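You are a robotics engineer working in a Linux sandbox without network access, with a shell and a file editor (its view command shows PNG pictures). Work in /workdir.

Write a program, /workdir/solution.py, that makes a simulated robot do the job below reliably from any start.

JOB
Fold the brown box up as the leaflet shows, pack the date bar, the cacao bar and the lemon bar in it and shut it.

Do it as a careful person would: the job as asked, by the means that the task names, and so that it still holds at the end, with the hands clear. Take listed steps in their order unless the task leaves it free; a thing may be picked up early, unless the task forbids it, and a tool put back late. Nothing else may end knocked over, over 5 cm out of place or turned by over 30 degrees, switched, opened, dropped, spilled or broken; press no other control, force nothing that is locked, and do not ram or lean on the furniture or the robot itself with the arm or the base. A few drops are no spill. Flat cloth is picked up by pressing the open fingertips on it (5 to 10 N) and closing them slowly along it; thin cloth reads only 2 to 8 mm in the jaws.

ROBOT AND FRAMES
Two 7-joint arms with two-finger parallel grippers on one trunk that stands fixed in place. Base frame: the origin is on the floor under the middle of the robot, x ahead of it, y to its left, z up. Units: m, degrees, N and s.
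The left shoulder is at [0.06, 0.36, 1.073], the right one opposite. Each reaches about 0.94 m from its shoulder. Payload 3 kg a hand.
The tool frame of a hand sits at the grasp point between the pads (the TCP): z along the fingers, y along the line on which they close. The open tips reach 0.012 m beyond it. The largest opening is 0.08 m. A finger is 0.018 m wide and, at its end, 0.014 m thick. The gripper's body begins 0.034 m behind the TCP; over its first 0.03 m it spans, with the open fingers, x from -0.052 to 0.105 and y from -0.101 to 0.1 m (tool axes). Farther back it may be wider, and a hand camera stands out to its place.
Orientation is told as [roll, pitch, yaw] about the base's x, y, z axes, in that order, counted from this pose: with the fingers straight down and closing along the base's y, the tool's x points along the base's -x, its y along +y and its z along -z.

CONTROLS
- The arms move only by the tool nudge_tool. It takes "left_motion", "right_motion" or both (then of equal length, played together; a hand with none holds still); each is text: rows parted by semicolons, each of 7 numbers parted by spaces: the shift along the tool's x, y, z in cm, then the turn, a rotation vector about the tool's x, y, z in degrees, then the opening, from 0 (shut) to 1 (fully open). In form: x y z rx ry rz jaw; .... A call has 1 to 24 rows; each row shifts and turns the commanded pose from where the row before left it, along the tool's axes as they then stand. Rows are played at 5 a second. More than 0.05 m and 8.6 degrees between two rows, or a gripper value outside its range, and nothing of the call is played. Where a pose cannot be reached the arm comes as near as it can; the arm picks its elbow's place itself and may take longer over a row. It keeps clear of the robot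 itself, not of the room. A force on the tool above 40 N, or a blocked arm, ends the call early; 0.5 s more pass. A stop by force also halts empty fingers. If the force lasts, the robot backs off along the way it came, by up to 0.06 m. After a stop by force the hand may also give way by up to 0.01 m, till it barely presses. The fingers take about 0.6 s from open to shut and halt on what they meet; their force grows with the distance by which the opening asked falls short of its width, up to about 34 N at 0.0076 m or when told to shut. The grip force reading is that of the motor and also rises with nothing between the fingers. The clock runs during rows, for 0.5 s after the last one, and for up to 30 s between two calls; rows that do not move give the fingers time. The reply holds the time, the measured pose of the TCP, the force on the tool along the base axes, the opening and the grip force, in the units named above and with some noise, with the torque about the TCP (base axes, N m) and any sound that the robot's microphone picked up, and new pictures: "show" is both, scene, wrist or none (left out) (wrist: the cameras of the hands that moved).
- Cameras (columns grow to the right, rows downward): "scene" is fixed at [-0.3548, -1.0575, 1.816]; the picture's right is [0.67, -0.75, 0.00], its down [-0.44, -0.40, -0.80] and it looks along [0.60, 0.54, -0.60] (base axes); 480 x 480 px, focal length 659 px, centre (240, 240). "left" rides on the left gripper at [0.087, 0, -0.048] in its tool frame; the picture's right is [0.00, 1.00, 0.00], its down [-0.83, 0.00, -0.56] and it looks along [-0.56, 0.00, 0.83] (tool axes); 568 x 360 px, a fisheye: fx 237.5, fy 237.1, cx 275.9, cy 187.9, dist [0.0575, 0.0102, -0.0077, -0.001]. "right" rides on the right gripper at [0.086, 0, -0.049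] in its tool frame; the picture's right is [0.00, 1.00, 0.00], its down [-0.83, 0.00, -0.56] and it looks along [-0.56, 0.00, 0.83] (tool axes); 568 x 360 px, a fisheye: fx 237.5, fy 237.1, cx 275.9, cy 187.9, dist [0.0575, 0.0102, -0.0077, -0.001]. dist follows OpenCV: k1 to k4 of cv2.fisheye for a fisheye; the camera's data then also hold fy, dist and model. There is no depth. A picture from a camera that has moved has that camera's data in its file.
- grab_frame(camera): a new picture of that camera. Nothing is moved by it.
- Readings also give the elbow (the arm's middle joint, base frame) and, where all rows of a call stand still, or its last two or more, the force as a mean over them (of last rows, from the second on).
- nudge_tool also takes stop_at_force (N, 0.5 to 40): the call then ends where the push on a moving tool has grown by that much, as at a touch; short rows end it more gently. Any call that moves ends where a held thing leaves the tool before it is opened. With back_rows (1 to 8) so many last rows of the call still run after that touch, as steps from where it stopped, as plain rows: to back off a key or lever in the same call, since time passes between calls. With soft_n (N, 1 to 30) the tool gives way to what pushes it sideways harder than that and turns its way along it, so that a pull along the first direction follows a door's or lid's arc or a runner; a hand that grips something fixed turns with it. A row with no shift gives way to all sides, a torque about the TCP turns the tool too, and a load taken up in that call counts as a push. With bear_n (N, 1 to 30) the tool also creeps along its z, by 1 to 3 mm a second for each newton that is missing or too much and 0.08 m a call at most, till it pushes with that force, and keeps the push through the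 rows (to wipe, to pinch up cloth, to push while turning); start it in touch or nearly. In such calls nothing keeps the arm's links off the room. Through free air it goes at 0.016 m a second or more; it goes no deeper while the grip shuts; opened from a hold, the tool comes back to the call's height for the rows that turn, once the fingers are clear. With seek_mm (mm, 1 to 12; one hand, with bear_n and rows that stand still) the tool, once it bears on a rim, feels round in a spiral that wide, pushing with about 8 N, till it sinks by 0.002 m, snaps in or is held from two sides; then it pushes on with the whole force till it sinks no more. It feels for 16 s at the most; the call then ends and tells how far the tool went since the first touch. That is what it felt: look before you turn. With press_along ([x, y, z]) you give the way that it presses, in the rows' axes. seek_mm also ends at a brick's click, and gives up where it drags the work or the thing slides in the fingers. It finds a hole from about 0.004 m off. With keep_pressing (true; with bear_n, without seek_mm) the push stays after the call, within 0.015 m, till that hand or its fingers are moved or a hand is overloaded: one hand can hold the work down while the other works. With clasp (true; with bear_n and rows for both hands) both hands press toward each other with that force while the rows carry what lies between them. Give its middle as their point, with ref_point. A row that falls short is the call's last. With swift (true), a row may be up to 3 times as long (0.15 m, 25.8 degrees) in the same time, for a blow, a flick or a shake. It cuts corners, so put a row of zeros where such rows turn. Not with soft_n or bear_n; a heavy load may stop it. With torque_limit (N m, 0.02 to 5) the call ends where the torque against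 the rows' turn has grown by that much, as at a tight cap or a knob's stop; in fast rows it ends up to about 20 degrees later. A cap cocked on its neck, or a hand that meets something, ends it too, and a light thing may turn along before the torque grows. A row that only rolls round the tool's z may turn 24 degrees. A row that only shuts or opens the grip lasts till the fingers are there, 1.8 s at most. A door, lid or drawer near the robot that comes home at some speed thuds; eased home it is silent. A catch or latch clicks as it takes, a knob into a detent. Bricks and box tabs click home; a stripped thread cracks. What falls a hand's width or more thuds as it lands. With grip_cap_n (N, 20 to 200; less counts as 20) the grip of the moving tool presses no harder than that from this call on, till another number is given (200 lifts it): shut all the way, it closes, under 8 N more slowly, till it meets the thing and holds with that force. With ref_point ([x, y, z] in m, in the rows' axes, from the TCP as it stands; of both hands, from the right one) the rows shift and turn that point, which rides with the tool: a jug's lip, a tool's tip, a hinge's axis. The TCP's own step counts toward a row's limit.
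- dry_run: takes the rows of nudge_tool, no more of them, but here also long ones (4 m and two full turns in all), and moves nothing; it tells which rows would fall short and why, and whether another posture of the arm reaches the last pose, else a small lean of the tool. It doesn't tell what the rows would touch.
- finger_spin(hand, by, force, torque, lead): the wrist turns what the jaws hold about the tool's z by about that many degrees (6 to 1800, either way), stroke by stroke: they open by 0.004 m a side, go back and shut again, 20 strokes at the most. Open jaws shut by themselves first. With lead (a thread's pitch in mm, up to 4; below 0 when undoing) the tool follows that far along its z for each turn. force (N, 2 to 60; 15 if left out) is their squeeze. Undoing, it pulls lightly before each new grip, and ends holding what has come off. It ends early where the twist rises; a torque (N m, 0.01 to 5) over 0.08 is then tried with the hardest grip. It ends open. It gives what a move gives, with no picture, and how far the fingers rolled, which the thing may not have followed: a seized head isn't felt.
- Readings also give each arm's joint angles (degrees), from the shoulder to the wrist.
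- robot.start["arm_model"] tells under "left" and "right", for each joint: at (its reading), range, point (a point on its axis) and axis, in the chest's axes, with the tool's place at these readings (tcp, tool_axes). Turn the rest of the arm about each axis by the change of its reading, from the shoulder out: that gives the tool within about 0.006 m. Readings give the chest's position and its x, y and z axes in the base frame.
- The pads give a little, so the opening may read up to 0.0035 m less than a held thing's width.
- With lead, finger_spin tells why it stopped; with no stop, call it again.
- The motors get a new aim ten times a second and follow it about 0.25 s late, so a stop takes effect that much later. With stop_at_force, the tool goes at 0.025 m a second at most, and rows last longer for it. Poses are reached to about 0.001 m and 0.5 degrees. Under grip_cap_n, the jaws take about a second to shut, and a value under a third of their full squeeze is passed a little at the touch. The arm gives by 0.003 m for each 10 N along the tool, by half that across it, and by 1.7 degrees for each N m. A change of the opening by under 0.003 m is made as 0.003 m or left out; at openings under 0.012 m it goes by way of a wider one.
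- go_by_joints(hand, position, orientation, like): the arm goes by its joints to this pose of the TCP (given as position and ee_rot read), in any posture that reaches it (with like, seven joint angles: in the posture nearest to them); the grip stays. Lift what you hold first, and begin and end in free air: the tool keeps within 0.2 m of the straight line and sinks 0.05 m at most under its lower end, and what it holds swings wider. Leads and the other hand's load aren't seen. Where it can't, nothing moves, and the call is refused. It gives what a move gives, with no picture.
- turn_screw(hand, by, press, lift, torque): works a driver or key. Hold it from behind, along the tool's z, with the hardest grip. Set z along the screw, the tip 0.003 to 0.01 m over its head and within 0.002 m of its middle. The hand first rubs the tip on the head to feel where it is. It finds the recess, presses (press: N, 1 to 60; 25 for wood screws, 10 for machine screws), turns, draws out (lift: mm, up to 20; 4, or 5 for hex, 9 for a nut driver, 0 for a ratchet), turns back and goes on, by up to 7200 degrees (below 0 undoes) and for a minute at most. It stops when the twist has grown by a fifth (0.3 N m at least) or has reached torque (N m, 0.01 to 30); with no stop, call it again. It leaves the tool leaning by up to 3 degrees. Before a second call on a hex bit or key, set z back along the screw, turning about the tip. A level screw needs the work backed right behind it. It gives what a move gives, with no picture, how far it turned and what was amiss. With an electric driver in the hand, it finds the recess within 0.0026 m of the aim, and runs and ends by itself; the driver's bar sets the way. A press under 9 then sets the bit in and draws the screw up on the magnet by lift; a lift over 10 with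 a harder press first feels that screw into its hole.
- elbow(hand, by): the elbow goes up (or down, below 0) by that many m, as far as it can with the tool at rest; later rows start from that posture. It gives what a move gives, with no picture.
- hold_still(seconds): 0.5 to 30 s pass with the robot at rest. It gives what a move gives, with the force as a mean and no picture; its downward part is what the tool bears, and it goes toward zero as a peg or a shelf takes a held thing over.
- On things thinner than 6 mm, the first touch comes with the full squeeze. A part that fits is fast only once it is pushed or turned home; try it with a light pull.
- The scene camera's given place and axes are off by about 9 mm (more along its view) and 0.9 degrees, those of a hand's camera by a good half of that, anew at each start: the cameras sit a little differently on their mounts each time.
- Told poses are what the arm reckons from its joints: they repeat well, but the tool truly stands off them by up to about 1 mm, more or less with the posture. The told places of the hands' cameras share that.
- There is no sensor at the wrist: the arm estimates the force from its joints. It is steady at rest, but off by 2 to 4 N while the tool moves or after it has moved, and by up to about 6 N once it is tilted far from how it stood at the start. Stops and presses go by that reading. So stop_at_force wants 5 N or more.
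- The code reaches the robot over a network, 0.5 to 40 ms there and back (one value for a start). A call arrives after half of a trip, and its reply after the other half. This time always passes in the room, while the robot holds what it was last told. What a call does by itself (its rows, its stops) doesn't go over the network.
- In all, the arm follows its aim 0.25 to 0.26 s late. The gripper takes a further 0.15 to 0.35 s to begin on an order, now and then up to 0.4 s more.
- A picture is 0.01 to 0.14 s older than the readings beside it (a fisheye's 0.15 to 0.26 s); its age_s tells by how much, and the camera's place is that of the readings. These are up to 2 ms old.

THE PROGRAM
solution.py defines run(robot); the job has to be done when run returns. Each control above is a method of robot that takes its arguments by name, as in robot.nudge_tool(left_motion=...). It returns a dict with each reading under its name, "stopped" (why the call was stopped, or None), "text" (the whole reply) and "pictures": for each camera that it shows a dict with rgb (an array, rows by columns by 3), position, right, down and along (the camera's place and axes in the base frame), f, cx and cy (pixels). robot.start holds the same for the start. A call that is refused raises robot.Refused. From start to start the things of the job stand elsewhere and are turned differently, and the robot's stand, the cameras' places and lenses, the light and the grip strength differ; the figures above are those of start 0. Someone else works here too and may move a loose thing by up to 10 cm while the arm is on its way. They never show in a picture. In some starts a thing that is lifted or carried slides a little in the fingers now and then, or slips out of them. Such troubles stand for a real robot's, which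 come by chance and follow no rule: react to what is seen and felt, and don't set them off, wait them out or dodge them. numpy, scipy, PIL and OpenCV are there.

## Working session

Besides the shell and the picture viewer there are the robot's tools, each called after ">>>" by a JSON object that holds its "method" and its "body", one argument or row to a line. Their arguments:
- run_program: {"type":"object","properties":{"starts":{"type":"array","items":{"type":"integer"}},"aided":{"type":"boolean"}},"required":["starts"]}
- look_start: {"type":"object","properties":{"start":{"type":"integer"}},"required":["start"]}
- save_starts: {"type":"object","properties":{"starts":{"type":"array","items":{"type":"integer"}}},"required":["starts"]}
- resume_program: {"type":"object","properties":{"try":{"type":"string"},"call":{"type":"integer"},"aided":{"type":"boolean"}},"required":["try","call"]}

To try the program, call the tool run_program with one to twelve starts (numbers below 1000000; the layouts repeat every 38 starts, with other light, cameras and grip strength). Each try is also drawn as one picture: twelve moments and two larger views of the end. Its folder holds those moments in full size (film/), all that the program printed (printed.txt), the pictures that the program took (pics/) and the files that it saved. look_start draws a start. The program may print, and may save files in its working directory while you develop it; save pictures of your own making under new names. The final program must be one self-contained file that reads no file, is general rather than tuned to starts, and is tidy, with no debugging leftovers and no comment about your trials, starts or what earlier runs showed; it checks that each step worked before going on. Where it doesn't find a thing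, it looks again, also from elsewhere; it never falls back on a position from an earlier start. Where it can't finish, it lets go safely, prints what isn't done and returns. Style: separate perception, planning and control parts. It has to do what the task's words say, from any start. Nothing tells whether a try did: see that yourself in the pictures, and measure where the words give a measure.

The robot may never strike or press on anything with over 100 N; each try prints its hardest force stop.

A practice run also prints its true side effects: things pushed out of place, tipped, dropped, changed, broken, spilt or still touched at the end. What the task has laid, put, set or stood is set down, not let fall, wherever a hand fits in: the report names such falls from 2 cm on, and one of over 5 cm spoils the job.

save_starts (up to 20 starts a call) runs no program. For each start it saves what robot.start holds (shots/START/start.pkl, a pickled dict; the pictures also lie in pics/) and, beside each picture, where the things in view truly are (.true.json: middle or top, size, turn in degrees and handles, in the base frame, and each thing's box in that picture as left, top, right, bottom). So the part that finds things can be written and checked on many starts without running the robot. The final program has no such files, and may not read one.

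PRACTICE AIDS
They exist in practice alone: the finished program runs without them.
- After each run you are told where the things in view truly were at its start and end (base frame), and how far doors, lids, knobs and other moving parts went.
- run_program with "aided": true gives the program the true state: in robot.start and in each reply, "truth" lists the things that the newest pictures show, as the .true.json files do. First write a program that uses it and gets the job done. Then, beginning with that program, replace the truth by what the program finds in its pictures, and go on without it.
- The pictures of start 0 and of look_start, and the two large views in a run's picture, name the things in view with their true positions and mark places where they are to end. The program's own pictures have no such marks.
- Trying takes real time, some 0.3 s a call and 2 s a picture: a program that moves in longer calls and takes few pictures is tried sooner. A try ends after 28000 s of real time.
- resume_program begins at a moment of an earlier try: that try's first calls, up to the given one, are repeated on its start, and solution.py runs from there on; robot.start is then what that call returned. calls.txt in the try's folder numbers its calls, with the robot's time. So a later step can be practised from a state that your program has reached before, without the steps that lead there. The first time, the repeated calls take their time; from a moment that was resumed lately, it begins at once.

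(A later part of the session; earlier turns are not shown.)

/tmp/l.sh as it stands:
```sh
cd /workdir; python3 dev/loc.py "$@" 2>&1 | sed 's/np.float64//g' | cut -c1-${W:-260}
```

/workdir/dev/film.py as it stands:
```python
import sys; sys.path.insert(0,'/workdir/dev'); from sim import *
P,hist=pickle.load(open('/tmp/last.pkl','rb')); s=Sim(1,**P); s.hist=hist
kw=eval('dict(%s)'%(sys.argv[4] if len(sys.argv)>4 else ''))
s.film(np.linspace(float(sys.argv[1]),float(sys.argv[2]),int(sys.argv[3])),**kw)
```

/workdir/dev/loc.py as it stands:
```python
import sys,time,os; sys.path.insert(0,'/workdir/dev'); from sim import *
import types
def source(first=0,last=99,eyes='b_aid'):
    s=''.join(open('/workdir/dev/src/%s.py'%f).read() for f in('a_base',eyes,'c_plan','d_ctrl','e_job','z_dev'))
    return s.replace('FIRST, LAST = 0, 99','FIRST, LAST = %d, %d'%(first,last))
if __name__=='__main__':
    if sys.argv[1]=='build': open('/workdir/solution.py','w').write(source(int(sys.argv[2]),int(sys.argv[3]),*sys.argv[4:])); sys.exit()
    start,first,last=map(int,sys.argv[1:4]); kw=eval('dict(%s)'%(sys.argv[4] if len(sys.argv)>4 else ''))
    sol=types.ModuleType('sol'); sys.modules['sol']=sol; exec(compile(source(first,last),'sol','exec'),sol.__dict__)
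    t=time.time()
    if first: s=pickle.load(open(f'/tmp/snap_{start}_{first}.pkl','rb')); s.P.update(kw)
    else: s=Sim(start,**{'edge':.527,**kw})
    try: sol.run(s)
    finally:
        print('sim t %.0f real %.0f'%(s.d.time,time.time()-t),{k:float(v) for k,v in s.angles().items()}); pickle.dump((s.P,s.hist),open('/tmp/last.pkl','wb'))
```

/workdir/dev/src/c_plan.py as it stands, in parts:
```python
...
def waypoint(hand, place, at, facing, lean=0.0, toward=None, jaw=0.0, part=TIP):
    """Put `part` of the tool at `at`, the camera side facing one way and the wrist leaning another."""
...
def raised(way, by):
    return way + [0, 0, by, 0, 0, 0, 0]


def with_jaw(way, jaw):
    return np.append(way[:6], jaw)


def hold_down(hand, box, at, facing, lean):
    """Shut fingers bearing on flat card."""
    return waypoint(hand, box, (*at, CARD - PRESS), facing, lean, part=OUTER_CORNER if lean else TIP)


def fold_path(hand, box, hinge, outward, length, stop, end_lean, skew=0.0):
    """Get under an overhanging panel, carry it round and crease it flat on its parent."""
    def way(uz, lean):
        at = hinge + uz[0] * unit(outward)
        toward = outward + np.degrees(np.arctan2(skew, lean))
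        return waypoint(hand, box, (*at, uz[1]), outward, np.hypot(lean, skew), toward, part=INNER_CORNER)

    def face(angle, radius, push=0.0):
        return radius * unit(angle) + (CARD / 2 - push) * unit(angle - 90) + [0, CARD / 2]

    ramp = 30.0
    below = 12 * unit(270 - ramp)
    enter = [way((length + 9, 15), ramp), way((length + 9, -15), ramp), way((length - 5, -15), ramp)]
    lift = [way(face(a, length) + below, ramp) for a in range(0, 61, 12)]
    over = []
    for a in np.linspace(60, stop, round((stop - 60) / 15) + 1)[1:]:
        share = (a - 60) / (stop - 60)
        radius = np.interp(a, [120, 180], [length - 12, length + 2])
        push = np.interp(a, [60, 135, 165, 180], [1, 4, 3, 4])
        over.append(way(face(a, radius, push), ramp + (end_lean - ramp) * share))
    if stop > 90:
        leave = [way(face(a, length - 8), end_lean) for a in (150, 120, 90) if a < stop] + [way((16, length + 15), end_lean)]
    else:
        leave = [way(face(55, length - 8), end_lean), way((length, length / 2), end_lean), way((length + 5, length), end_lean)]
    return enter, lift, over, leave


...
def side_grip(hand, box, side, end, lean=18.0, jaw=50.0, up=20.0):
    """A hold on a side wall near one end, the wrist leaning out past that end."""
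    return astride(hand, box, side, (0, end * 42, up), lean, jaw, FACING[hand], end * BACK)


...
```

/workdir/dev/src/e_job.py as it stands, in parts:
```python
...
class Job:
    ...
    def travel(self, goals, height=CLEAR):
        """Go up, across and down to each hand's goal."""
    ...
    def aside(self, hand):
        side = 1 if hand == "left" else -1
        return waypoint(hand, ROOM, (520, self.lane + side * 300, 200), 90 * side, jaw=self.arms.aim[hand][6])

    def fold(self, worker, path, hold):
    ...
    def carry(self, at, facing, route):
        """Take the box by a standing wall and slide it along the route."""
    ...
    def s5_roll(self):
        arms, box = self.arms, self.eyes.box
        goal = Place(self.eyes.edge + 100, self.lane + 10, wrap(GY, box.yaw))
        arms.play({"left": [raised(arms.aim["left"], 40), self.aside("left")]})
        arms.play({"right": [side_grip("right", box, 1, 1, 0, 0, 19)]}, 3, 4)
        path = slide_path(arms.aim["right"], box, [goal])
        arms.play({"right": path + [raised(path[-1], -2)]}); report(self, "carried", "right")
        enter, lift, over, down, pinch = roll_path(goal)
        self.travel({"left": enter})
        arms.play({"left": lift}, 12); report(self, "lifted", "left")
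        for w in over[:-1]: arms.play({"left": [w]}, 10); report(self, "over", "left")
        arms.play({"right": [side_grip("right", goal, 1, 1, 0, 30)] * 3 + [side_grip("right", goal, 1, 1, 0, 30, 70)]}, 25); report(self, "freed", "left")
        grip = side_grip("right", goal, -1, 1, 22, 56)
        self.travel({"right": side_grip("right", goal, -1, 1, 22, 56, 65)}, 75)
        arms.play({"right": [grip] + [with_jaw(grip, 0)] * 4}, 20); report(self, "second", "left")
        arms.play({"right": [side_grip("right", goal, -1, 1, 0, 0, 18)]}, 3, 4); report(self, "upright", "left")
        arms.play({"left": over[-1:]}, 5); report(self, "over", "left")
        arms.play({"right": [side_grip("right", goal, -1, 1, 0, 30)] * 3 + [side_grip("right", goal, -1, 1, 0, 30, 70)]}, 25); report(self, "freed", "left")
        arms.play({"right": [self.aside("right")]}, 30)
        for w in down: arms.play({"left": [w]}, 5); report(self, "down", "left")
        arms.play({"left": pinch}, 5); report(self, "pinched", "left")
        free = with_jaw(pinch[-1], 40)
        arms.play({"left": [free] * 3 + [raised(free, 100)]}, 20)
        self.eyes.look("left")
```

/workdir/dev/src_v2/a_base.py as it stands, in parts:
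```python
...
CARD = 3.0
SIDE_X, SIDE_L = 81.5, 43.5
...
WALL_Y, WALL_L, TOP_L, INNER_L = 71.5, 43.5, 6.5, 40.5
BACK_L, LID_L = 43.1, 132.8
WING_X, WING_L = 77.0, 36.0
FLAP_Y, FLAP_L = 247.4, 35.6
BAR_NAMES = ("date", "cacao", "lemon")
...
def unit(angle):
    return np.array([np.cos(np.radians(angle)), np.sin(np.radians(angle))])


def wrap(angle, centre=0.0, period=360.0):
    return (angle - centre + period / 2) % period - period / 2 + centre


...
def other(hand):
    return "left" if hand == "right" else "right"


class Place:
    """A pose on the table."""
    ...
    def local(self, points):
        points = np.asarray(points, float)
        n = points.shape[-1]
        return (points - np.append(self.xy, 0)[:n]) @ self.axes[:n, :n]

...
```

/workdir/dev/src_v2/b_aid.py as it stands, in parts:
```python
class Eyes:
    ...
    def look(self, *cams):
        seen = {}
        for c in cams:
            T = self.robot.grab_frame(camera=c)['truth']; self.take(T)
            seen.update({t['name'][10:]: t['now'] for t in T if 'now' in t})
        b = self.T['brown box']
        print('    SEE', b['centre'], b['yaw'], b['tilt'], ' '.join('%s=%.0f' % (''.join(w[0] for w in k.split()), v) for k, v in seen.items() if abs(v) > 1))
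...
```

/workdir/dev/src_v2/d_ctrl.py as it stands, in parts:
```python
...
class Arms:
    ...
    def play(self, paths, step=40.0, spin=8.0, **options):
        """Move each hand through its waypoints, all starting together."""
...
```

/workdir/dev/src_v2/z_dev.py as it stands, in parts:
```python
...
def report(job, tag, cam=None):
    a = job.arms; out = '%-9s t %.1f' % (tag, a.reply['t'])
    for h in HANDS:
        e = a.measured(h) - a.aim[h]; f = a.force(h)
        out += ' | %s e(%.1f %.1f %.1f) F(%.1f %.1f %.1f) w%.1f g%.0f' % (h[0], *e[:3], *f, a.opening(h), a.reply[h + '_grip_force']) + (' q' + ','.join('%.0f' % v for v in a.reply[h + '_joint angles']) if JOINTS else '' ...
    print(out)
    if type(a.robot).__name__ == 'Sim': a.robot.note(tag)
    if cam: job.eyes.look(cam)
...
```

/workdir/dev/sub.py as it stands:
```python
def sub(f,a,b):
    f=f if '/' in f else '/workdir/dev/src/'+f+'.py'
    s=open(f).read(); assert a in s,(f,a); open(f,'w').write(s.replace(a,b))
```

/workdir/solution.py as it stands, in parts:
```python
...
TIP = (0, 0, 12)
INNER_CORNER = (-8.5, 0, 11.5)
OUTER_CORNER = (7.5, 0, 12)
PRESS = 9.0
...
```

```bash
cd /workdir && python3 - <<'E'
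import sys,re; sys.path.insert(0,'dev')
from sub import sub
sub('e_job','''        self.travel({"right": side_grip("right", goal, -1, 1, 22, 56, 65)}, 75)
''','''        over_b = side_grip("right", goal, -1, 1, 22, 56, 65)
        behind = np.r_[goal.axes @ [0, 45, 10], np.zeros(4)]
        arms.play({"right": [arms.aim["right"] + behind, over_b + behind, over_b]})
''')
sub('c_plan','''def hold_down(hand, box, at, facing, lean):
    """Shut fingers bearing on flat card."""
    return waypoint(hand, box, (*at, CARD - PRESS), facing, lean, part=OUTER_CORNER if lean else TIP)
''','''def hold_down(hand, box, at, facing, lean, skew=0.0):
    """Shut fingers bearing on flat card."""
    toward = facing + np.degrees(np.arctan2(skew, lean))
    corner = (7.5, -13 * np.sign(skew), 12)
    return waypoint(hand, box, (*at, CARD - PRESS), facing, np.hypot(lean, skew), toward, part=corner)
''')
s=open('dev/src/e_job.py').read()
s=s.rstrip()+'''

    def s6_turn(self):
        box = self.eyes.box
        self.carry((-SIDE_X, 0), 90, [Place(self.eyes.edge + 190, self.lane, wrap(90, box.yaw))])

    def s7_flap(self):
        box = self.eyes.box
        path = fold_path("left", box, (FX, FLAP_Y), 90, FLAP_L, 180, 10, -SK)
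        self.fold("left", path, hold_down("right", box, (-FX - 10, 155), 270, 4, -SK))
        self.eyes.look("right")

    def s8_wings(self):
        for side, worker in ((1, "left"), (-1, "right")):
            box = self.eyes.box
            path = fold_path(worker, box, (side * WING_X, 214), 90 - 90 * side, WING_L, 180, 12)
            self.fold(worker, path, hold_down(other(worker), box, (-side * 35, 166), 90 + 90 * side, 10))
            self.eyes.look("right")


'''
s=s.replace('GY=int(','FX=int(os.environ.get("FX",30)); SK=int(os.environ.get("SK",14)); GY=int(')
open('dev/src/e_job.py','w').write(s)
E
time W=200 bash /tmp/l.sh 1 5 8 | sed -n '/hand gap/,$p'
```

```text
   -- hand gap (16, 131.0, 'left_body', 'right_wrist') arm gap (62, 131.0, (5, 4), '37,60,-2,69,35,46,-2', '10,41,-2,106,26,29,-88') touch {} maxF 13
gripped   t 146.7 | l e(-0.1 0.1 -0.1) F(0.5 -1.6 0.0) w40.0 g0 | r e(0.1 0.3 0.1) F(-0.7 0.1 0.2) w3.0 g32
carried   t 149.4 | l e(-0.1 0.1 -0.1) F(-0.1 -1.7 0.3) w40.0 g0 | r e(0.0 0.3 0.1) F(0.3 1.4 0.1) w3.0 g32
    SEE [(0.7164), (-0.1987), (0.7415)] 90.3 0.0 rs=89 ls=89 rfe=90 lfe=90 rbe=90 lbe=89 fw=90 wt=90 iw=90
== s7_flap
   -- hand gap (9,) arm gap (170, 143.6, (6, 4), '38,14,-6,120,2,44,-44', '13,28,-4,113,3,38,-72') touch {} maxF 3
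entered   t 160.2 | l e(0.0 -0.0 -0.0) F(-1.0 -0.1 0.6) w-1.6 g19 | r e(0.4 0.2 8.9) F(-3.4 0.3 16.7) w-1.6 g19
lifted    t 161.9 | l e(-2.8 1.4 -1.5) F(-5.4 2.1 -1.6) w-1.6 g19 | r e(2.7 0.1 8.9) F(0.1 0.4 15.9) w-1.6 g19
over      t 164.0 | l e(-5.5 -1.4 10.3) F(-12.1 3.8 18.6) w-1.6 g19 | r e(4.9 -1.0 8.9) F(3.6 -1.4 15.1) w-1.6 g19
    SEE [(0.7298), (-0.2118), (0.7415)] 86.3 0.0 rs=89 ls=89 rfe=90 lfe=90 rbe=89 lbe=89 fw=90 wt=90 iw=90 lf=170
    SEE [(0.7298), (-0.2118), (0.7415)] 86.2 0.0 rs=89 ls=89 rfe=90 lfe=90 rbe=89 lbe=89 fw=90 wt=90 iw=90 lf=86
== s8_wings
   -- hand gap (10, 164.0, 'left_block', 'right_body') arm gap (2, 164.2, (6, 4), '47,44,3,108,-5,10,55', '-7,33,18,130,12,19,-183') touch {} maxF 21
  > stopped in row 8 (left hand): force 43 N; the commanded pose is now the measured one
entered   t 172.4 | l e(0.0 0.0 0.0) F(-0.9 1.1 -0.3) w-1.6 g19 | r e(0.0 0.0 0.0) F(0.6 0.3 1.0) w-1.6 g19
lifted    t 174.5 | l e(0.1 0.0 -0.0) F(0.2 0.6 -0.9) w-1.6 g19 | r e(0.0 0.0 0.0) F(0.3 0.3 0.7) w-1.6 g19
over      t 176.6 | l e(1.8 1.4 7.9) F(-0.9 6.3 13.0) w-1.5 g19 | r e(0.1 -0.1 0.1) F(0.1 0.4 0.9) w-1.6 g19
    SEE [(0.7296), (-0.2129), (0.7417)] 86.3 0.2 rs=89 ls=89 rfe=90 lfe=90 rbe=89 lbe=89 fw=90 wt=90 iw=90 lf=86
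    SEE [(0.7295), (-0.2128), (0.7416)] 86.3 0.1 rs=89 ls=89 rfe=90 lfe=90 rbe=89 lbe=89 fw=90 wt=90 iw=90 lf=86
entered   t 183.2 | l e(0.5 -0.5 9.2) F(-2.3 3.6 14.1) w-1.5 g19 | r e(-3.0 -2.6 0.3) F(-4.8 -5.1 1.3) w-1.6 g19
lifted    t 184.9 | l e(0.7 -0.6 9.2) F(-2.0 2.8 14.2) w-1.5 g19 | r e(-1.7 -2.2 -1.1) F(-1.8 -4.5 -1.2) w-1.5 g19
over      t 187.0 | l e(0.9 -0.6 9.3) F(-1.7 2.9 14.2) w-1.5 g19 | r e(0.3 -6.0 8.5) F(-3.0 -10.0 18.1) w-1.5 g19
    SEE [(0.7297), (-0.2128), (0.7416)] 86.3 0.1 rs=89 ls=89 rfe=90 lfe=90 rbe=89 lbe=89 fw=90 wt=90 iw=90 llw=178 lf=85
    SEE [(0.7297), (-0.2128), (0.7415)] 86.3 0.0 rs=89 ls=89 rfe=90 lfe=90 rbe=89 lbe=89 fw=90 wt=90 iw=90 llw=90 lf=85
   -- hand gap (13, 176.0, 'left_block', 'right_block') arm gap (-10, 176.2, (6, 4), '24,52,23,97,-19,26,-38', '9,32,5,131,26,15,-97') touch {} maxF 44
sim t 189 real 13 {'right side': 89.1, 'left side': 89.1, 'right front ear': 89.8, 'left front ear': 89.8, 'right back ear': 89.0, 'left back ear': 88.8, 'front wall': 89.8, 'wall top': 89.9, 'inner w
real	0m13.625s
user	0m13.627s
sys	0m0.092s
```

```bash
cd /workdir && python3 dev/film.py 161.6 164 8 "az=90,el=3,span=0.16,centre=(.49,-.17,.78)"
```

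```text
(no output)
```

View /workdir/dev/v/f.png

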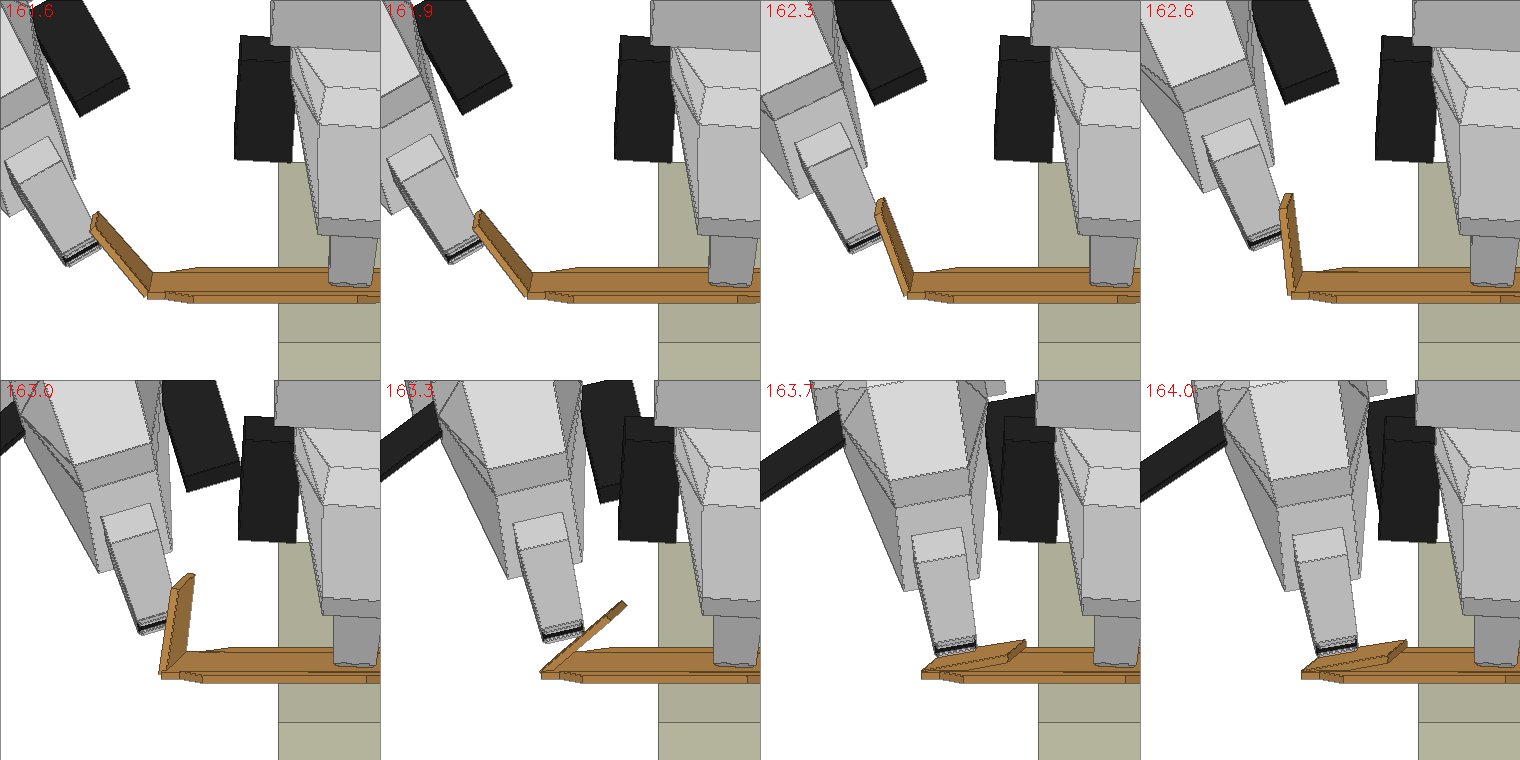

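```bash
cd /workdir && python3 - <<'E'
import sys,re; sys.path.insert(0,'dev')
from sub import sub
sub('c_plan','''        radius = np.interp(a, [120, 180], [length - 12, length + 2])
        push = np.interp(a, [60, 135, 165, 180], [1, 4, 3, 4])
''','''        radius = np.interp(a, [120, 180], [length - 12, length + 2] if length > 40 else [length - 6, length + 8])
        push = np.interp(a, [60, 135, 165, 180], [1, 4, 3, 4] if length > 40 else [1, 4, 2, -3])
''')
s=open('dev/src/e_job.py').read()
a=s.index('    def s6_turn')
s=s[:a]+'''    def s6_turn(self):
        box = self.eyes.box
        self.carry((-SIDE_X, 0), 90, [Place(self.eyes.edge + 184, self.lane, wrap(QY, box.yaw))])

    def s7_flap(self):
        box = self.eyes.box
        path = fold_path("left", box, (FX, FLAP_Y), 90, FLAP_L, 180, 25, -SK)
        self.fold("left", path, hold_down("right", box, (-FX, 155), 270 - HF, 14))
        self.eyes.look("right")

    def s8_wings(self):
        for side, worker in ((1, "left"), (-1, "right")):
            box = self.eyes.box
            path = fold_path(worker, box, (side * WING_X, 214), 90 - 90 * side, WING_L, 180, 25)
            self.fold(worker, path, hold_down(other(worker), box, (-side * 50, 160), 90 + 90 * side, 14))
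            self.eyes.look("right")


'''
s=s.replace('FX=int(','QY=int(os.environ.get("QY",90)); HF=int(os.environ.get("HF",0)); FX=int(')
open('dev/src/e_job.py','w').write(s)
E
SK=0 FX=25 W=200 bash /tmp/l.sh 1 6 8; SK=0 FX=25 HF=25 W=200 bash /tmp/l.sh 1 7 7 | grep -E 'gap|LIM'
```

```text
== s6_turn
gripped   t 146.7 | l e(-0.1 0.1 -0.1) F(0.4 -0.0 -0.4) w40.0 g0 | r e(0.1 0.3 0.1) F(0.1 0.0 0.8) w3.0 g32
carried   t 149.4 | l e(-0.1 0.1 -0.1) F(0.8 -0.2 -0.8) w40.0 g0 | r e(0.0 0.3 0.1) F(0.5 1.1 -0.3) w3.0 g32
    SEE [(0.7104), (-0.1986), (0.7415)] 90.3 0.0 rs=89 ls=89 rfe=90 lfe=90 rbe=90 lbe=89 fw=90 wt=90 iw=90
== s7_flap
   -- hand gap (9,) arm gap (170, 143.6, (6, 4), '38,14,-6,120,2,44,-44', '13,28,-4,113,3,38,-72') touch {} maxF 3
entered   t 160.2 | l e(-0.1 0.0 -0.0) F(-0.8 -0.2 -1.3) w-1.6 g19 | r e(0.3 0.1 9.1) F(-3.7 -0.7 16.5) w-1.6 g19
lifted    t 161.9 | l e(-3.7 0.9 -1.1) F(-7.1 2.4 -1.0) w-1.6 g19 | r e(3.0 0.1 9.1) F(0.4 -0.3 15.2) w-1.5 g19
over      t 164.0 | l e(-2.7 -1.9 5.1) F(-6.6 -0.4 8.3) w-1.6 g19 | r e(3.2 0.1 9.1) F(0.8 -0.8 15.7) w-1.5 g19
    SEE [(0.7171), (-0.2005), (0.7415)] 89.6 0.0 rs=89 ls=89 rfe=90 lfe=90 rbe=89 lbe=89 fw=90 wt=90 iw=90 lf=178
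    SEE [(0.7171), (-0.2005), (0.7415)] 89.6 0.0 rs=89 ls=89 rfe=90 lfe=90 rbe=89 lbe=89 fw=90 wt=90 iw=90 lf=90
== s8_wings
   -- hand gap (14, 163.6, 'left_block', 'right_block') arm gap (2, 163.6, (6, 5), '65,49,-15,100,-29,19,84', '4,34,9,122,-4,36,-163') touch {} maxF 16
entered   t 172.6 | l e(-0.4 0.2 -0.1) F(-0.1 1.6 0.1) w-1.6 g19 | r e(0.6 0.0 9.2) F(-3.3 -0.6 16.8) w-1.5 g19
lifted    t 174.3 | l e(-0.3 2.1 -0.8) F(-1.2 5.0 -0.7) w-1.6 g19 | r e(0.8 -0.1 9.2) F(-2.9 -0.8 16.8) w-1.5 g19
over      t 176.4 | l e(1.7 2.3 5.3) F(-0.3 7.6 10.3) w-1.6 g19 | r e(1.1 -0.2 9.2) F(-2.6 -1.2 16.9) w-1.5 g19
    SEE [(0.717), (-0.2005), (0.7415)] 89.7 0.0 rs=89 ls=89 rfe=90 lfe=90 rbe=89 lbe=89 fw=90 wt=90 iw=90 rlw=178 llw=1 lf=90
    SEE [(0.7171), (-0.2005), (0.7415)] 89.7 0.0 rs=89 ls=89 rfe=90 lfe=90 rbe=89 lbe=89 fw=90 wt=90 iw=90 rlw=90 llw=1 lf=90
entered   t 183.2 | l e(0.6 -0.5 9.2) F(-2.2 2.3 14.8) w-1.5 g19 | r e(-0.2 -0.1 -0.1) F(-0.0 -0.3 -0.5) w-1.6 g19
lifted    t 184.9 | l e(0.8 -0.4 9.2) F(-1.9 2.8 15.0) w-1.5 g19 | r e(-1.3 -1.8 -1.4) F(-0.7 -3.2 -3.1) w-1.6 g19
over      t 187.0 | l e(1.0 -0.5 9.2) F(-1.3 2.8 14.9) w-1.5 g19 | r e(1.1 -4.3 5.2) F(-0.3 -8.0 11.5) w-1.5 g19
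    SEE [(0.7171), (-0.2012), (0.7416)] 89.3 0.1 rs=89 ls=89 rfe=90 lfe=90 rbe=89 lbe=89 fw=90 wt=90 iw=90 rlw=90 llw=178 lf=89
    SEE [(0.7171), (-0.2013), (0.7415)] 89.3 0.0 rs=89 ls=89 rfe=90 lfe=90 rbe=89 lbe=89 fw=90 wt=90 iw=90 rlw=90 llw=90 lf=89
   -- hand gap (32, 176.0, 'left_block', 'right_block') arm gap (35, 165.6, (6, 5), '72,37,-16,111,-30,22,88', '3,32,10,123,-3,38,-163') touch {} maxF 18
sim t 189 real 7 {'right side': 89.1, 'left side': 89.1, 'right front ear': 89.8, 'left front ear': 89.8, 'right back ear': 89.1, 'left back ear': 88.9, 'front wall': 89.8, 'wall top': 89.9, 'inner wa
   -- hand gap (15, 163.1, 'left_block', 'right_block') arm gap (4, 162.9, (6, 5), '65,49,-15,100,-28,19,83', '3,33,10,124,4,33,-147') touch {('left_back_ear', 'right_cam'): ((28.1), 162.5), ('left_si
```

```bash
cd /workdir && python3 - <<'E'
import sys,re; sys.path.insert(0,'dev')
from sub import sub
sub('e_job','''        path = fold_path("left", box, (FX, FLAP_Y), 90, FLAP_L, 180, 25, -SK)
        self.fold("left", path, hold_down("right", box, (-FX, 155), 270 - HF, 14))''','''        path = fold_path("right", box, (-FX, FLAP_Y), 90, FLAP_L, 180, 25, SK)
        self.fold("right", path, hold_down("left", box, (FX, 155), 270 - HF, HL))''')
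sub('e_job','QY=int(','HL=int(os.environ.get("HL",8)); QY=int(')
E
for e in "SK=0 FX=25 HL=8" "SK=10 FX=25 HL=8" "SK=10 FX=28 HL=4" "SK=10 FX=28 HL=8 HF=-15"; do echo $e; env $e W=250 bash /tmp/l.sh 1 7 7 | grep -E 'gap|LIM|SEE'; done
```

```text
SK=0 FX=25 HL=8
  > right hand NEAR LIMIT: row 1 short by 0.002 m 0.7 deg q [ 81.  24. -49. 171.   0. -31.  37.]
  > right hand NEAR LIMIT: row 1 short by 0.014 m 4.2 deg q [ 72.  32. -39. 166.   0. -31.  42.]
  > right hand NEAR LIMIT: row 1 short by 0.018 m 5.8 deg q [ 66.  39. -33. 160.  -0. -31.  43.]
  > right hand NEAR LIMIT: row 1 short by 0.008 m 2.7 deg q [ 62.  32. -34. 162.  -0. -31.  36.]
    SEE [(0.7225), (-0.1819), (0.7419)] 96.4 0.2 rs=89 ls=89 rfe=90 lfe=90 rbe=89 lbe=89 fw=90 wt=90 iw=90 lf=175
    SEE [(0.722), (-0.1816), (0.7415)] 96.5 0.0 rs=89 ls=89 rfe=90 lfe=90 rbe=89 lbe=89 fw=90 wt=90 iw=90 lf=88
   -- hand gap (13, 160.9, 'left_block', 'right_block') arm gap (36, 161.1, (5, 6), '39,61,9,71,-3,53,-132', '45,35,-24,152,-5,-27,33') touch {} maxF 15
SK=10 FX=25 HL=8
  > right hand NEAR LIMIT: row 9 short by 0.003 m 0.9 deg q [ 18.  12.   3. 171.   3. -32.  18.]
  > right hand NEAR LIMIT: row 1 short by 0.015 m 4.3 deg q [ 34.  13. -11. 172.  -0. -32.  23.]
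  > right hand NEAR LIMIT: row 1 short by 0.035 m 10.7 deg q [ 31.  23.  -8. 165.   0. -32.  24.]
  > right hand NEAR LIMIT: row 1 short by 0.037 m 12.3 deg q [ 26.  31.  -4. 158.  -0. -32.  23.]
  > right hand NEAR LIMIT: row 1 short by 0.027 m 8.7 deg q [ 20.  26.  -0. 161.  -0. -32.  19.]
    SEE [(0.7116), (-0.1971), (0.7415)] 90.8 0.0 rs=89 ls=89 rfe=90 lfe=90 rbe=89 lbe=89 fw=90 wt=90 iw=90 lf=-1
  > right hand NEAR LIMIT: row 1 short by 0.010 m 3.5 deg q [  7.  33.   9. 154.   0. -32.  12.]
    SEE [(0.7116), (-0.1971), (0.7415)] 90.8 0.0 rs=89 ls=89 rfe=90 lfe=90 rbe=89 lbe=89 fw=90 wt=90 iw=90 lf=-1
   -- hand gap (9, 161.1, 'left_body', 'right_block') arm gap (40, 161.1, (6, 6), '39,61,9,71,-3,53,-132', '6,34,8,151,0,-32,11') touch {} maxF 17
SK=10 FX=28 HL=4
  > right hand NEAR LIMIT: row 9 short by 0.003 m 0.8 deg q [ 16.  12.   4. 171.   3. -33.  17.]
  > right hand NEAR LIMIT: row 1 short by 0.015 m 4.2 deg q [ 31.  13.  -9. 172.  -0. -33.  22.]
  > right hand NEAR LIMIT: row 1 short by 0.034 m 10.5 deg q [ 29.  23.  -6. 165.   0. -33.  23.]
  > right hand NEAR LIMIT: row 1 short by 0.036 m 12.0 deg q [ 24.  32.  -3. 159.  -0. -33.  21.]
  > right hand NEAR LIMIT: row 1 short by 0.026 m 8.4 deg q [ 18.  26.   1. 161.  -0. -33.  18.]
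    SEE [(0.712), (-0.1961), (0.7415)] 91.1 0.0 rs=89 ls=89 rfe=90 lfe=90 rbe=89 lbe=89 fw=90 wt=90 iw=90 lf=-1
  > right hand NEAR LIMIT: row 1 short by 0.010 m 3.2 deg q [  6.  33.   9. 154.   0. -33.  12.]
    SEE [(0.712), (-0.1961), (0.7415)] 91.1 0.0 rs=89 ls=89 rfe=90 lfe=90 rbe=89 lbe=89 fw=90 wt=90 iw=90 lf=-1
   -- hand gap (4, 161.1, 'left_body', 'right_block') arm gap (36, 161.1, (6, 6), '40,58,8,76,-6,48,-130', '5,34,9,151,0,-32,11') touch {} maxF 17
SK=10 FX=28 HL=8 HF=-15
  > right hand NEAR LIMIT: row 9 short by 0.003 m 0.8 deg q [ 16.  12.   4. 171.   3. -33.  17.]
  > right hand NEAR LIMIT: row 1 short by 0.015 m 4.2 deg q [ 31.  13.  -9. 172.  -0. -33.  22.]
  > right hand NEAR LIMIT: row 1 short by 0.034 m 10.5 deg q [ 29.  23.  -6. 165.   0. -33.  23.]
  > right hand NEAR LIMIT: row 1 short by 0.036 m 12.0 deg q [ 24.  32.  -3. 159.  -0. -33.  21.]
  > right hand NEAR LIMIT: row 1 short by 0.026 m 8.4 deg q [ 18.  26.   1. 161.  -0. -33.  18.]
    SEE [(0.7123), (-0.1963), (0.7417)] 91.1 0.1 rs=89 ls=89 rfe=90 lfe=90 rbe=89 lbe=89 fw=90 wt=90 iw=90 lf=-1
  > right hand NEAR LIMIT: row 1 short by 0.010 m 3.3 deg q [  6.  33.   9. 154.   0. -33.  12.]
    SEE [(0.7123), (-0.1963), (0.7415)] 91.1 0.0 rs=89 ls=89 rfe=90 lfe=90 rbe=89 lbe=89 fw=90 wt=90 iw=90 lf=-1
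   -- hand gap (9, 161.1, 'left_block', 'right_body') arm gap (45, 160.7, (6, 6), '39,59,8,73,0,50,-119', '5,34,9,151,0,-32,11') touch {('left_cam', 'right_back_ear'): ((0.1), 157.1)} maxF 16
```

```bash
cd /workdir && python3 - <<'E'
import sys,re; sys.path.insert(0,'dev')
from sub import sub
sub('e_job','''        path = fold_path("right", box, (-FX, FLAP_Y), 90, FLAP_L, 180, 25, SK)
        self.fold("right", path, hold_down("left", box, (FX, 155), 270 - HF, HL))''','''        path = fold_path("left", box, (FX, FLAP_Y), 90, FLAP_L, 180, 24, -SK)
        self.fold("left", path, hold_down("right", box, (-FX, 155), 270, HL, -HF))''')
sub('c_plan','np.hypot(lean, skew), toward, part=INNER_CORNER)','np.hypot(lean, skew), toward, part=(-8.5, -13 * np.sign(skew), 11.5))')
E
for e in "SK=10 FX=30 HL=12 HF=12" "SK=14 FX=30 HL=12 HF=18" "SK=0 FX=25 HL=12 HF=18" "SK=18 FX=30 HL=12 HF=0"; do echo $e; env $e W=250 bash /tmp/l.sh 1 7 7 | grep -E 'gap|LIM|SEE|over'; done
```

```text
SK=10 FX=30 HL=12 HF=12
over      t 164.0 | l e(-2.4 -1.7 4.6) F(-5.8 -0.7 8.3) w-1.6 g19 | r e(3.3 -0.2 8.9) F(1.1 -1.4 14.4) w-1.6 g19
    SEE [(0.7178), (-0.2029), (0.7415)] 88.9 0.0 rs=89 ls=89 rfe=90 lfe=90 rbe=89 lbe=89 fw=90 wt=90 iw=90 lf=178
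    SEE [(0.7178), (-0.2029), (0.7415)] 88.9 0.0 rs=89 ls=89 rfe=90 lfe=90 rbe=89 lbe=89 fw=90 wt=90 iw=90 lf=90
   -- hand gap (21, 163.9, 'left_body', 'right_block') arm gap (19, 163.5, (6, 5), '67,50,-17,104,-16,5,74', '-2,34,15,125,10,31,-179') touch {} maxF 16
SK=14 FX=30 HL=12 HF=18
over      t 164.0 | l e(-2.6 -1.7 4.8) F(-7.2 -0.2 8.6) w-1.6 g19 | r e(3.6 -0.3 8.8) F(1.5 -0.4 14.7) w-1.6 g19
    SEE [(0.7189), (-0.2048), (0.7415)] 88.3 0.0 rs=89 ls=89 rfe=90 lfe=90 rbe=89 lbe=89 fw=90 wt=90 iw=90 lf=177
    SEE [(0.7188), (-0.2048), (0.7415)] 88.3 0.0 rs=89 ls=89 rfe=90 lfe=90 rbe=89 lbe=89 fw=90 wt=90 iw=90 lf=89
   -- hand gap (23, 163.9, 'left_body', 'right_block') arm gap (42, 163.5, (6, 5), '67,50,-17,107,-8,0,67', '-6,34,17,125,18,31,-187') touch {} maxF 16
SK=0 FX=25 HL=12 HF=18
over      t 164.0 | l e(-2.6 -1.8 4.9) F(-6.2 -0.4 8.9) w-1.6 g19 | r e(3.2 0.1 8.8) F(1.1 -0.8 14.7) w-1.6 g19
    SEE [(0.7163), (-0.2008), (0.7415)] 89.5 0.0 rs=89 ls=89 rfe=90 lfe=90 rbe=89 lbe=89 fw=90 wt=90 iw=90 lf=178
    SEE [(0.7163), (-0.2008), (0.7415)] 89.5 0.0 rs=89 ls=89 rfe=90 lfe=90 rbe=89 lbe=89 fw=90 wt=90 iw=90 lf=90
   -- hand gap (19, 163.9, 'left_body', 'right_block') arm gap (17, 163.5, (6, 5), '64,49,-13,100,-28,20,82', '-6,34,18,125,18,31,-187') touch {} maxF 16
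SK=18 FX=30 HL=12 HF=0
over      t 164.0 | l e(-2.6 -1.9 4.6) F(-6.2 -0.6 8.2) w-1.6 g19 | r e(3.4 0.0 9.1) F(0.9 -1.0 15.5) w-1.5 g19
    SEE [(0.7183), (-0.2034), (0.7415)] 88.7 0.0 rs=89 ls=89 rfe=90 lfe=90 rbe=89 lbe=89 fw=90 wt=90 iw=90 lf=177
    SEE [(0.7182), (-0.2034), (0.7415)] 88.7 0.0 rs=89 ls=89 rfe=90 lfe=90 rbe=89 lbe=89 fw=90 wt=90 iw=90 lf=89
   -- hand gap (21, 163.9, 'left_block', 'right_body') arm gap (16, 163.5, (6, 4), '65,50,-14,108,0,-6,59', '3,33,9,124,-4,33,-163') touch {} maxF 16
```

```bash
cd /workdir && python3 - <<'E'
import sys,re; sys.path.insert(0,'dev')
from sub import sub
s=open('dev/src/c_plan.py').read()
s=s.rstrip()+'''


def lid_path(box):
    """Get behind the leaning lid, bring the back wall upright and carry the lid over."""
    def way(uz, lean):
        return waypoint("right", box, (0, WALL_Y + uz[0], uz[1]), 90, lean, part=INNER_CORNER)

    def face(hinge, angle, radius):
        return hinge + radius * unit(angle) + CARD / 2 * unit(angle - 90)

    foot, top, length = np.array([0, CARD / 2]), np.array([0, CARD / 2 + BACK_L]), BACK_L + LID_L
    below = 14 * unit(240)
    enter = [way((length + 5, 120), 30), way(face(foot, 24, length) + below, 30)]
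    lift = [way(face(foot, a, length) + below, 30) for a in (35, 45, 55)]
    lift += [way(face(foot, a, length - 16), 30) for a in (65, 77, 90)]
    over = [way(face(top, a, radius), lean) for a, radius, lean in ((105, 110, 28), (120, 103, 26), (135, 96, 23), (150, 90, 20), (160, 88, 18), (168, 88, 16))]
    return enter, lift, over


'''
open('dev/src/c_plan.py','w').write(s)
s=open('dev/src/e_job.py').read()
a=s.index('    def s6_turn')
s=s[:a]+'''    def s6_turn(self):
        box = self.eyes.box
        self.carry((-SIDE_X, 0), 90, [Place(self.eyes.edge + 180, self.lane, wrap(90, box.yaw))])

    def s7_flap(self):
        box = self.eyes.box
        path = fold_path("left", box, (30, FLAP_Y), 90, FLAP_L, 180, 24, -14)
        self.fold("left", path, hold_down("right", box, (-30, 153), 270, 12, -18))
        self.eyes.look("right")

    def s8_wings(self):
        for side, worker in ((1, "left"), (-1, "right")):
            box = self.eyes.box
            path = fold_path(worker, box, (side * WING_X, 214), 90 - 90 * side, WING_L, 180, 25)
            self.fold(worker, path, hold_down(other(worker), box, (-side * 50, 160), 90 + 90 * side, 14))
            self.eyes.look("right")

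    def s9_back(self):
        box = self.eyes.box
        path = fold_path("left", box, (20, WALL_Y), 90, BACK_L + LID_L, 86, 28, -14)
        self.fold("left", path, hold_down("right", box, (-25, -25), 270, 0))
        self.eyes.look("right")
        box = self.eyes.box
        self.carry((-SIDE_X, -25), 90, [Place(self.eyes.edge + 105, self.lane + 10, wrap(170, box.yaw))])

    def s10_pack(self):
        arms, eyes = self.arms, self.eyes
        arms.play({"right": [self.aside("right")]})
        for count, name in enumerate(BAR_NAMES):
            bar, box = eyes.bar(name), eyes.box
            facing = wrap(bar.yaw + 90, 110, 180) - bar.yaw
            pick = waypoint("left", bar, (0, 0, 5), facing, jaw=56)
            self.travel({"left": raised(pick, 40)})
            arms.play({"left": [pick] * 2 + [with_jaw(pick, 0)] * 4}, 20); report(self, "picked")

            def at(x, jaw, lift=0.0):
                return waypoint("left", box, (x, 2, CARD + 5.5 + lift), 270, jaw=jaw)

            x = (28, -28, 0)[count]
            self.travel({"left": at(x, 0, 50)})
            arms.play({"left": [at(x, 0, 20), at(x, 0, 1.5)]}, 10)
            if count == 1:
                arms.play({"left": [at(1, 0, 1.5), at(x, 0, 1.5)]}, 8)
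            arms.play({"left": [at(x, 0)] + [at(x, 40)] * 4 + [at(x, 40, 25), at(x, 40, 50)]}, 15); report(self, "placed")
            if count == 1:
                arms.play({"left": [at(13, 0, 50)] * 3 + [at(13, 0), at(-19, 0), at(-12, 0), at(-12, 0, 50)]}, 8)
            eyes.look("left")
        print([eyes.box.local(eyes.bar(n).xy).round(1).tolist() + [round(wrap(eyes.bar(n).yaw - eyes.box.yaw, 0, 180), 1)] for n in BAR_NAMES])

    def s11_shut(self):
        arms, box = self.arms, self.eyes.box
        enter, lift, over = lid_path(box)
        funnel = waypoint("left", box, (0, -70, 42.5), 270, 36, part=OUTER_CORNER)
        self.travel({"left": raised(funnel, 15), "right": enter[0]}, 130)
        arms.play({"left": [raised(funnel, z) for z in (9, 6, 3, 0)], "right": enter[1:]}, 20); report(self, "entered", "right")
        arms.play({"right": lift}, 15); report(self, "lifted", "right")
        for w in over: arms.play({"right": [w]}, 10); report(self, "over", "right")
        arms.play({"left": [raised(funnel, 5), raised(funnel, 15) + np.r_[box.axes @ [0, -60, 0], np.zeros(4)]]}, 10); report(self, "away", "right")
        for y, z in ((-10, 50), (-25, 45), (-30, 41)):
            arms.play({"right": [waypoint("right", box, (0, y, z), 90, 14, part=OUTER_CORNER)]}, 4); report(self, "pressed", "right")
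        arms.play({"right": [raised(arms.aim["right"], 15), raised(arms.aim["right"], 120)]}, 8); report(self, "done", "right")


'''
s=re.sub(r'import os; .*\n','',s); s=s.replace('wrap(GY,','wrap(165,')
open('dev/src/e_job.py','w').write(s)
E
W=210 bash /tmp/l.sh 1 6 11 | sed -n '/s9_back/,$p' | sed 's/rs=.*iw=90//'
```

```text
== s9_back
   -- hand gap (32, 175.8, 'left_block', 'right_block') arm gap (40, 175.8, (6, 4), '12,55,33,105,-26,12,-35', '5,31,8,132,36,15,-111') touch {} maxF 18
entered   t 195.2 | l e(0.0 0.0 -0.0) F(-0.8 0.1 -0.0) w-1.6 g19 | r e(0.5 0.1 9.2) F(-4.3 -0.2 14.1) w-1.6 g19
lifted    t 199.9 | l e(-0.5 0.0 -0.9) F(-1.8 0.1 -0.8) w-1.6 g19 | r e(0.9 0.1 9.2) F(-3.3 0.0 14.1) w-1.6 g19
over      t 202.0 | l e(-0.8 -0.2 -0.6) F(-1.6 -0.2 -0.2) w-1.6 g19 | r e(1.0 0.1 9.2) F(-2.9 0.2 14.0) w-1.6 g19
    SEE [(0.7141), (-0.205), (0.7415)] 88.1 0.0  bw=82 l=6 rlw=89 llw=90 lf=89
    SEE [(0.7142), (-0.205), (0.7415)] 88.1 0.0  bw=30 rlw=89 llw=90 lf=88
gripped   t 213.5 | l e(0.0 0.0 0.0) F(-1.5 0.7 -0.7) w-1.6 g19 | r e(-0.1 -0.0 0.0) F(-0.4 -0.2 2.2) w3.0 g32
carried   t 216.2 | l e(0.0 0.0 0.0) F(-1.4 0.5 -0.5) w-1.6 g19 | r e(0.3 -0.2 0.1) F(1.1 -0.9 1.0) w3.0 g32
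    SEE [(0.6311), (-0.19), (0.7415)] 170.1 0.0  bw=26 rlw=89 llw=89 lf=88
== s10_pack
   -- hand gap (47, 189.4, 'left_block', 'right_block') arm gap (-60, 201.6, (6, 4), '58,42,-15,92,0,16,48', '9,50,1,92,-1,37,-166') touch {} maxF 14
picked    t 224.9 | l e(0.0 0.1 -0.2) F(0.3 -0.2 1.0) w34.0 g34 | r e(-0.3 0.3 0.0) F(1.4 0.5 0.1) w50.0 g0
placed    t 232.1 | l e(-0.1 -0.2 0.4) F(-0.6 -0.6 -1.4) w40.0 g0 | r e(-0.3 0.3 0.0) F(0.8 0.5 -0.2) w50.0 g0
    SEE [(0.6311), (-0.19), (0.7415)] 170.1 0.0  bw=26 rlw=89 llw=89 lf=88
picked    t 237.4 | l e(0.2 0.3 0.1) F(-0.0 -0.4 0.8) w34.0 g34 | r e(-0.3 0.3 0.0) F(1.1 1.1 0.1) w50.0 g0
  > left hand NEAR LIMIT: row 11 short by 0.010 m 0.7 deg q [ 43.  74.  -1.  34.   1.  71. -57.]
  > left hand NEAR LIMIT: row 1 short by 0.015 m 1.2 deg q [ 43.  75.  -1.  34.   1.  70. -57.]
  > left hand NEAR LIMIT: row 1 short by 0.020 m 1.8 deg q [ 43.  76.  -0.  34.   0.  68. -57.]
  > left hand NEAR LIMIT: row 1 short by 0.021 m 1.8 deg q [ 43.  80.   0.  34.   0.  65. -57.]
  > left hand NEAR LIMIT: row 1 short by 0.023 m 1.9 deg q [ 43.  81.   0.  32.   0.  66. -57.]
placed    t 246.7 | l e(-7.1 6.4 1.1) F(-0.3 -0.3 -1.1) w40.0 g0 | r e(-0.3 0.3 0.0) F(0.7 0.7 -0.2) w50.0 g0
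  > left hand NEAR LIMIT: row 1 short by 0.017 m 1.4 deg q [ 43.  77.   0.  32.  -0.  70. -57.]
  > left hand NEAR LIMIT: row 1 short by 0.011 m 0.7 deg q [ 44.  78.   0.  32.   0.  70. -56.]
    SEE [(0.616), (-0.187), (0.7415)] 170.5 0.0  bw=26 rlw=88 llw=88 lf=87
  > left hand NEAR LIMIT: row 1 short by 0.009 m 0.5 deg q [ 44.  76.   0.  32.   0.  72. -56.]
picked    t 259.2 | l e(0.1 0.2 0.2) F(0.7 0.1 1.7) w34.0 g34 | r e(-0.3 0.3 0.0) F(1.2 0.8 -0.2) w50.0 g0
placed    t 267.2 | l e(-0.2 -0.2 0.2) F(0.1 -0.2 -1.0) w40.0 g0 | r e(-0.3 0.3 0.0) F(1.2 0.7 0.4) w50.0 g0
    SEE [(0.616), (-0.1868), (0.7415)] 170.5 0.0  bw=26 rlw=88 llw=88 lf=87
[[12.6, -2.1, -2.2], [-30.8, -7.2, -0.7], [-0.0, 3.2, -0.2]]
== s11_shut
   -- hand gap (9,) arm gap (164, 218.2, (6, 4), '37,5,-8,130,1,43,-61', '18,29,-4,99,3,51,-68') touch {} maxF 35
entered   t 271.5 | l e(0.4 -0.3 4.2) F(-1.1 0.1 5.7) w-1.5 g19 | r e(0.1 -0.2 0.1) F(-1.0 -0.9 1.2) w-1.6 g19
    SEE [(0.616), (-0.1868), (0.7415)] 170.5 0.0  bw=26 rlw=88 llw=88 lf=86
lifted    t 275.4 | l e(0.6 -0.0 4.2) F(-0.9 0.6 5.9) w-1.5 g19 | r e(0.0 -0.8 -0.4) F(0.1 -1.9 0.3) w-1.6 g19
    SEE [(0.616), (-0.1868), (0.7422)] 170.5 0.5  bw=85 l=6 rlw=88 llw=88 lf=86
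over      t 276.7 | l e(0.5 -0.4 4.2) F(-0.9 -0.4 5.7) w-1.5 g19 | r e(0.7 -0.8 0.8) F(0.1 -2.7 1.8) w-1.6 g19
    SEE [(0.616), (-0.1869), (0.7415)] 170.5 0.0  bw=90 l=14 rlw=88 llw=88 lf=86
over      t 277.8 | l e(0.5 -0.4 4.2) F(-1.1 -0.4 5.8) w-1.5 g19 | r e(0.8 -0.7 0.9) F(0.0 -2.5 2.2) w-1.6 g19
    SEE [(0.616), (-0.1868), (0.7415)] 170.5 0.0  bw=90 l=29 rlw=88 llw=88 lf=86
over      t 278.9 | l e(0.6 -0.5 4.2) F(-0.8 -0.2 6.0) w-1.5 g19 | r e(0.9 -0.3 1.2) F(0.0 -1.0 3.5) w-1.6 g19
    SEE [(0.616), (-0.1868), (0.7415)] 170.5 0.0  bw=90 l=44 rlw=87 llw=88 lf=86
over      t 280.0 | l e(0.6 -0.5 4.2) F(-0.6 -0.4 5.5) w-1.5 g19 | r e(0.9 -0.1 1.4) F(0.1 -1.1 2.3) w-1.6 g19
    SEE [(0.616), (-0.1868), (0.7415)] 170.5 0.0  bw=90 l=59 rlw=87 llw=88 lf=86
over      t 280.9 | l e(0.7 -0.1 4.2) F(-1.1 0.7 5.5) w-1.5 g19 | r e(0.9 -2.2 9.5) F(-3.1 -5.7 15.9) w-1.5 g19
    SEE [(0.616), (-0.1868), (0.7415)] 170.5 0.0  bw=90 l=64 rlw=87 llw=88 lf=86
over      t 281.8 | l e(0.7 0.2 4.2) F(-1.0 1.2 5.6) w-1.5 g19 | r e(0.4 -5.6 21.0) F(-8.9 -12.8 34.7) w-1.4 g20
    SEE [(0.6161), (-0.1868), (0.7415)] 170.5 0.0  bw=90 l=64 rlw=87 llw=88 lf=86
away      t 283.9 | l e(-0.0 0.0 -0.0) F(-1.4 -1.4 -1.0) w-1.6 g19 | r e(1.3 0.1 1.5) F(0.8 -0.5 3.2) w-1.6 g19
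    SEE [(0.616), (-0.1866), (0.7415)] 170.6 0.0  bw=88 l=80 rlw=87 llw=88 lf=47
pressed   t 285.2 | l e(-0.0 0.1 -0.0) F(-1.0 -1.6 -0.9) w-1.6 g19 | r e(0.7 -1.7 3.2) F(-0.2 -3.8 5.7) w-1.5 g19
    SEE [(0.6165), (-0.1825), (0.7415)] 170.3 0.0  bw=90 l=84 rlw=87 llw=88 lf=44
pressed   t 286.5 | l e(-0.0 0.1 -0.0) F(-1.5 -1.5 -0.8) w-1.6 g19 | r e(1.4 -2.5 6.3) F(-0.9 -6.2 10.5) w-1.5 g19
    SEE [(0.619), (-0.1701), (0.7415)] 169.8 0.0  bw=90 l=86 rlw=88 llw=88 lf=30
pressed   t 287.4 | l e(-0.0 0.1 -0.0) F(-1.2 -1.6 -0.9) w-1.6 g19 | r e(1.5 -3.3 9.1) F(-2.1 -6.8 15.1) w-1.5 g19
    SEE [(0.6199), (-0.1665), (0.7415)] 169.6 0.0  bw=90 l=87 rlw=88 llw=88 lf=19
done      t 291.1 | l e(-0.0 0.1 -0.0) F(-0.9 -1.6 -0.9) w-1.6 g19 | r e(0.1 -0.1 -0.2) F(0.2 0.6 -0.6) w-1.6 g19
    SEE [(0.6197), (-0.1649), (0.7415)] 169.5 0.0  bw=62 l=58 rlw=87 llw=87 lf=53
   -- hand gap (29, 281.4, 'left_block', 'right_block') arm gap (64, 282.0, (5, 4), '13,54,27,89,23,29,-91', '15,28,1,122,33,25,-93') touch {} maxF 37
sim t 291 real 27 {'right side': 89.2, 'left side': 89.2, 'right front ear': 89.9, 'left front ear': 89.9, 'right back ear': 88.8, 'left back ear': 88.8, 'front wall': 90.1, 'wall top': 89.9, 'inner wall': 89.7
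```

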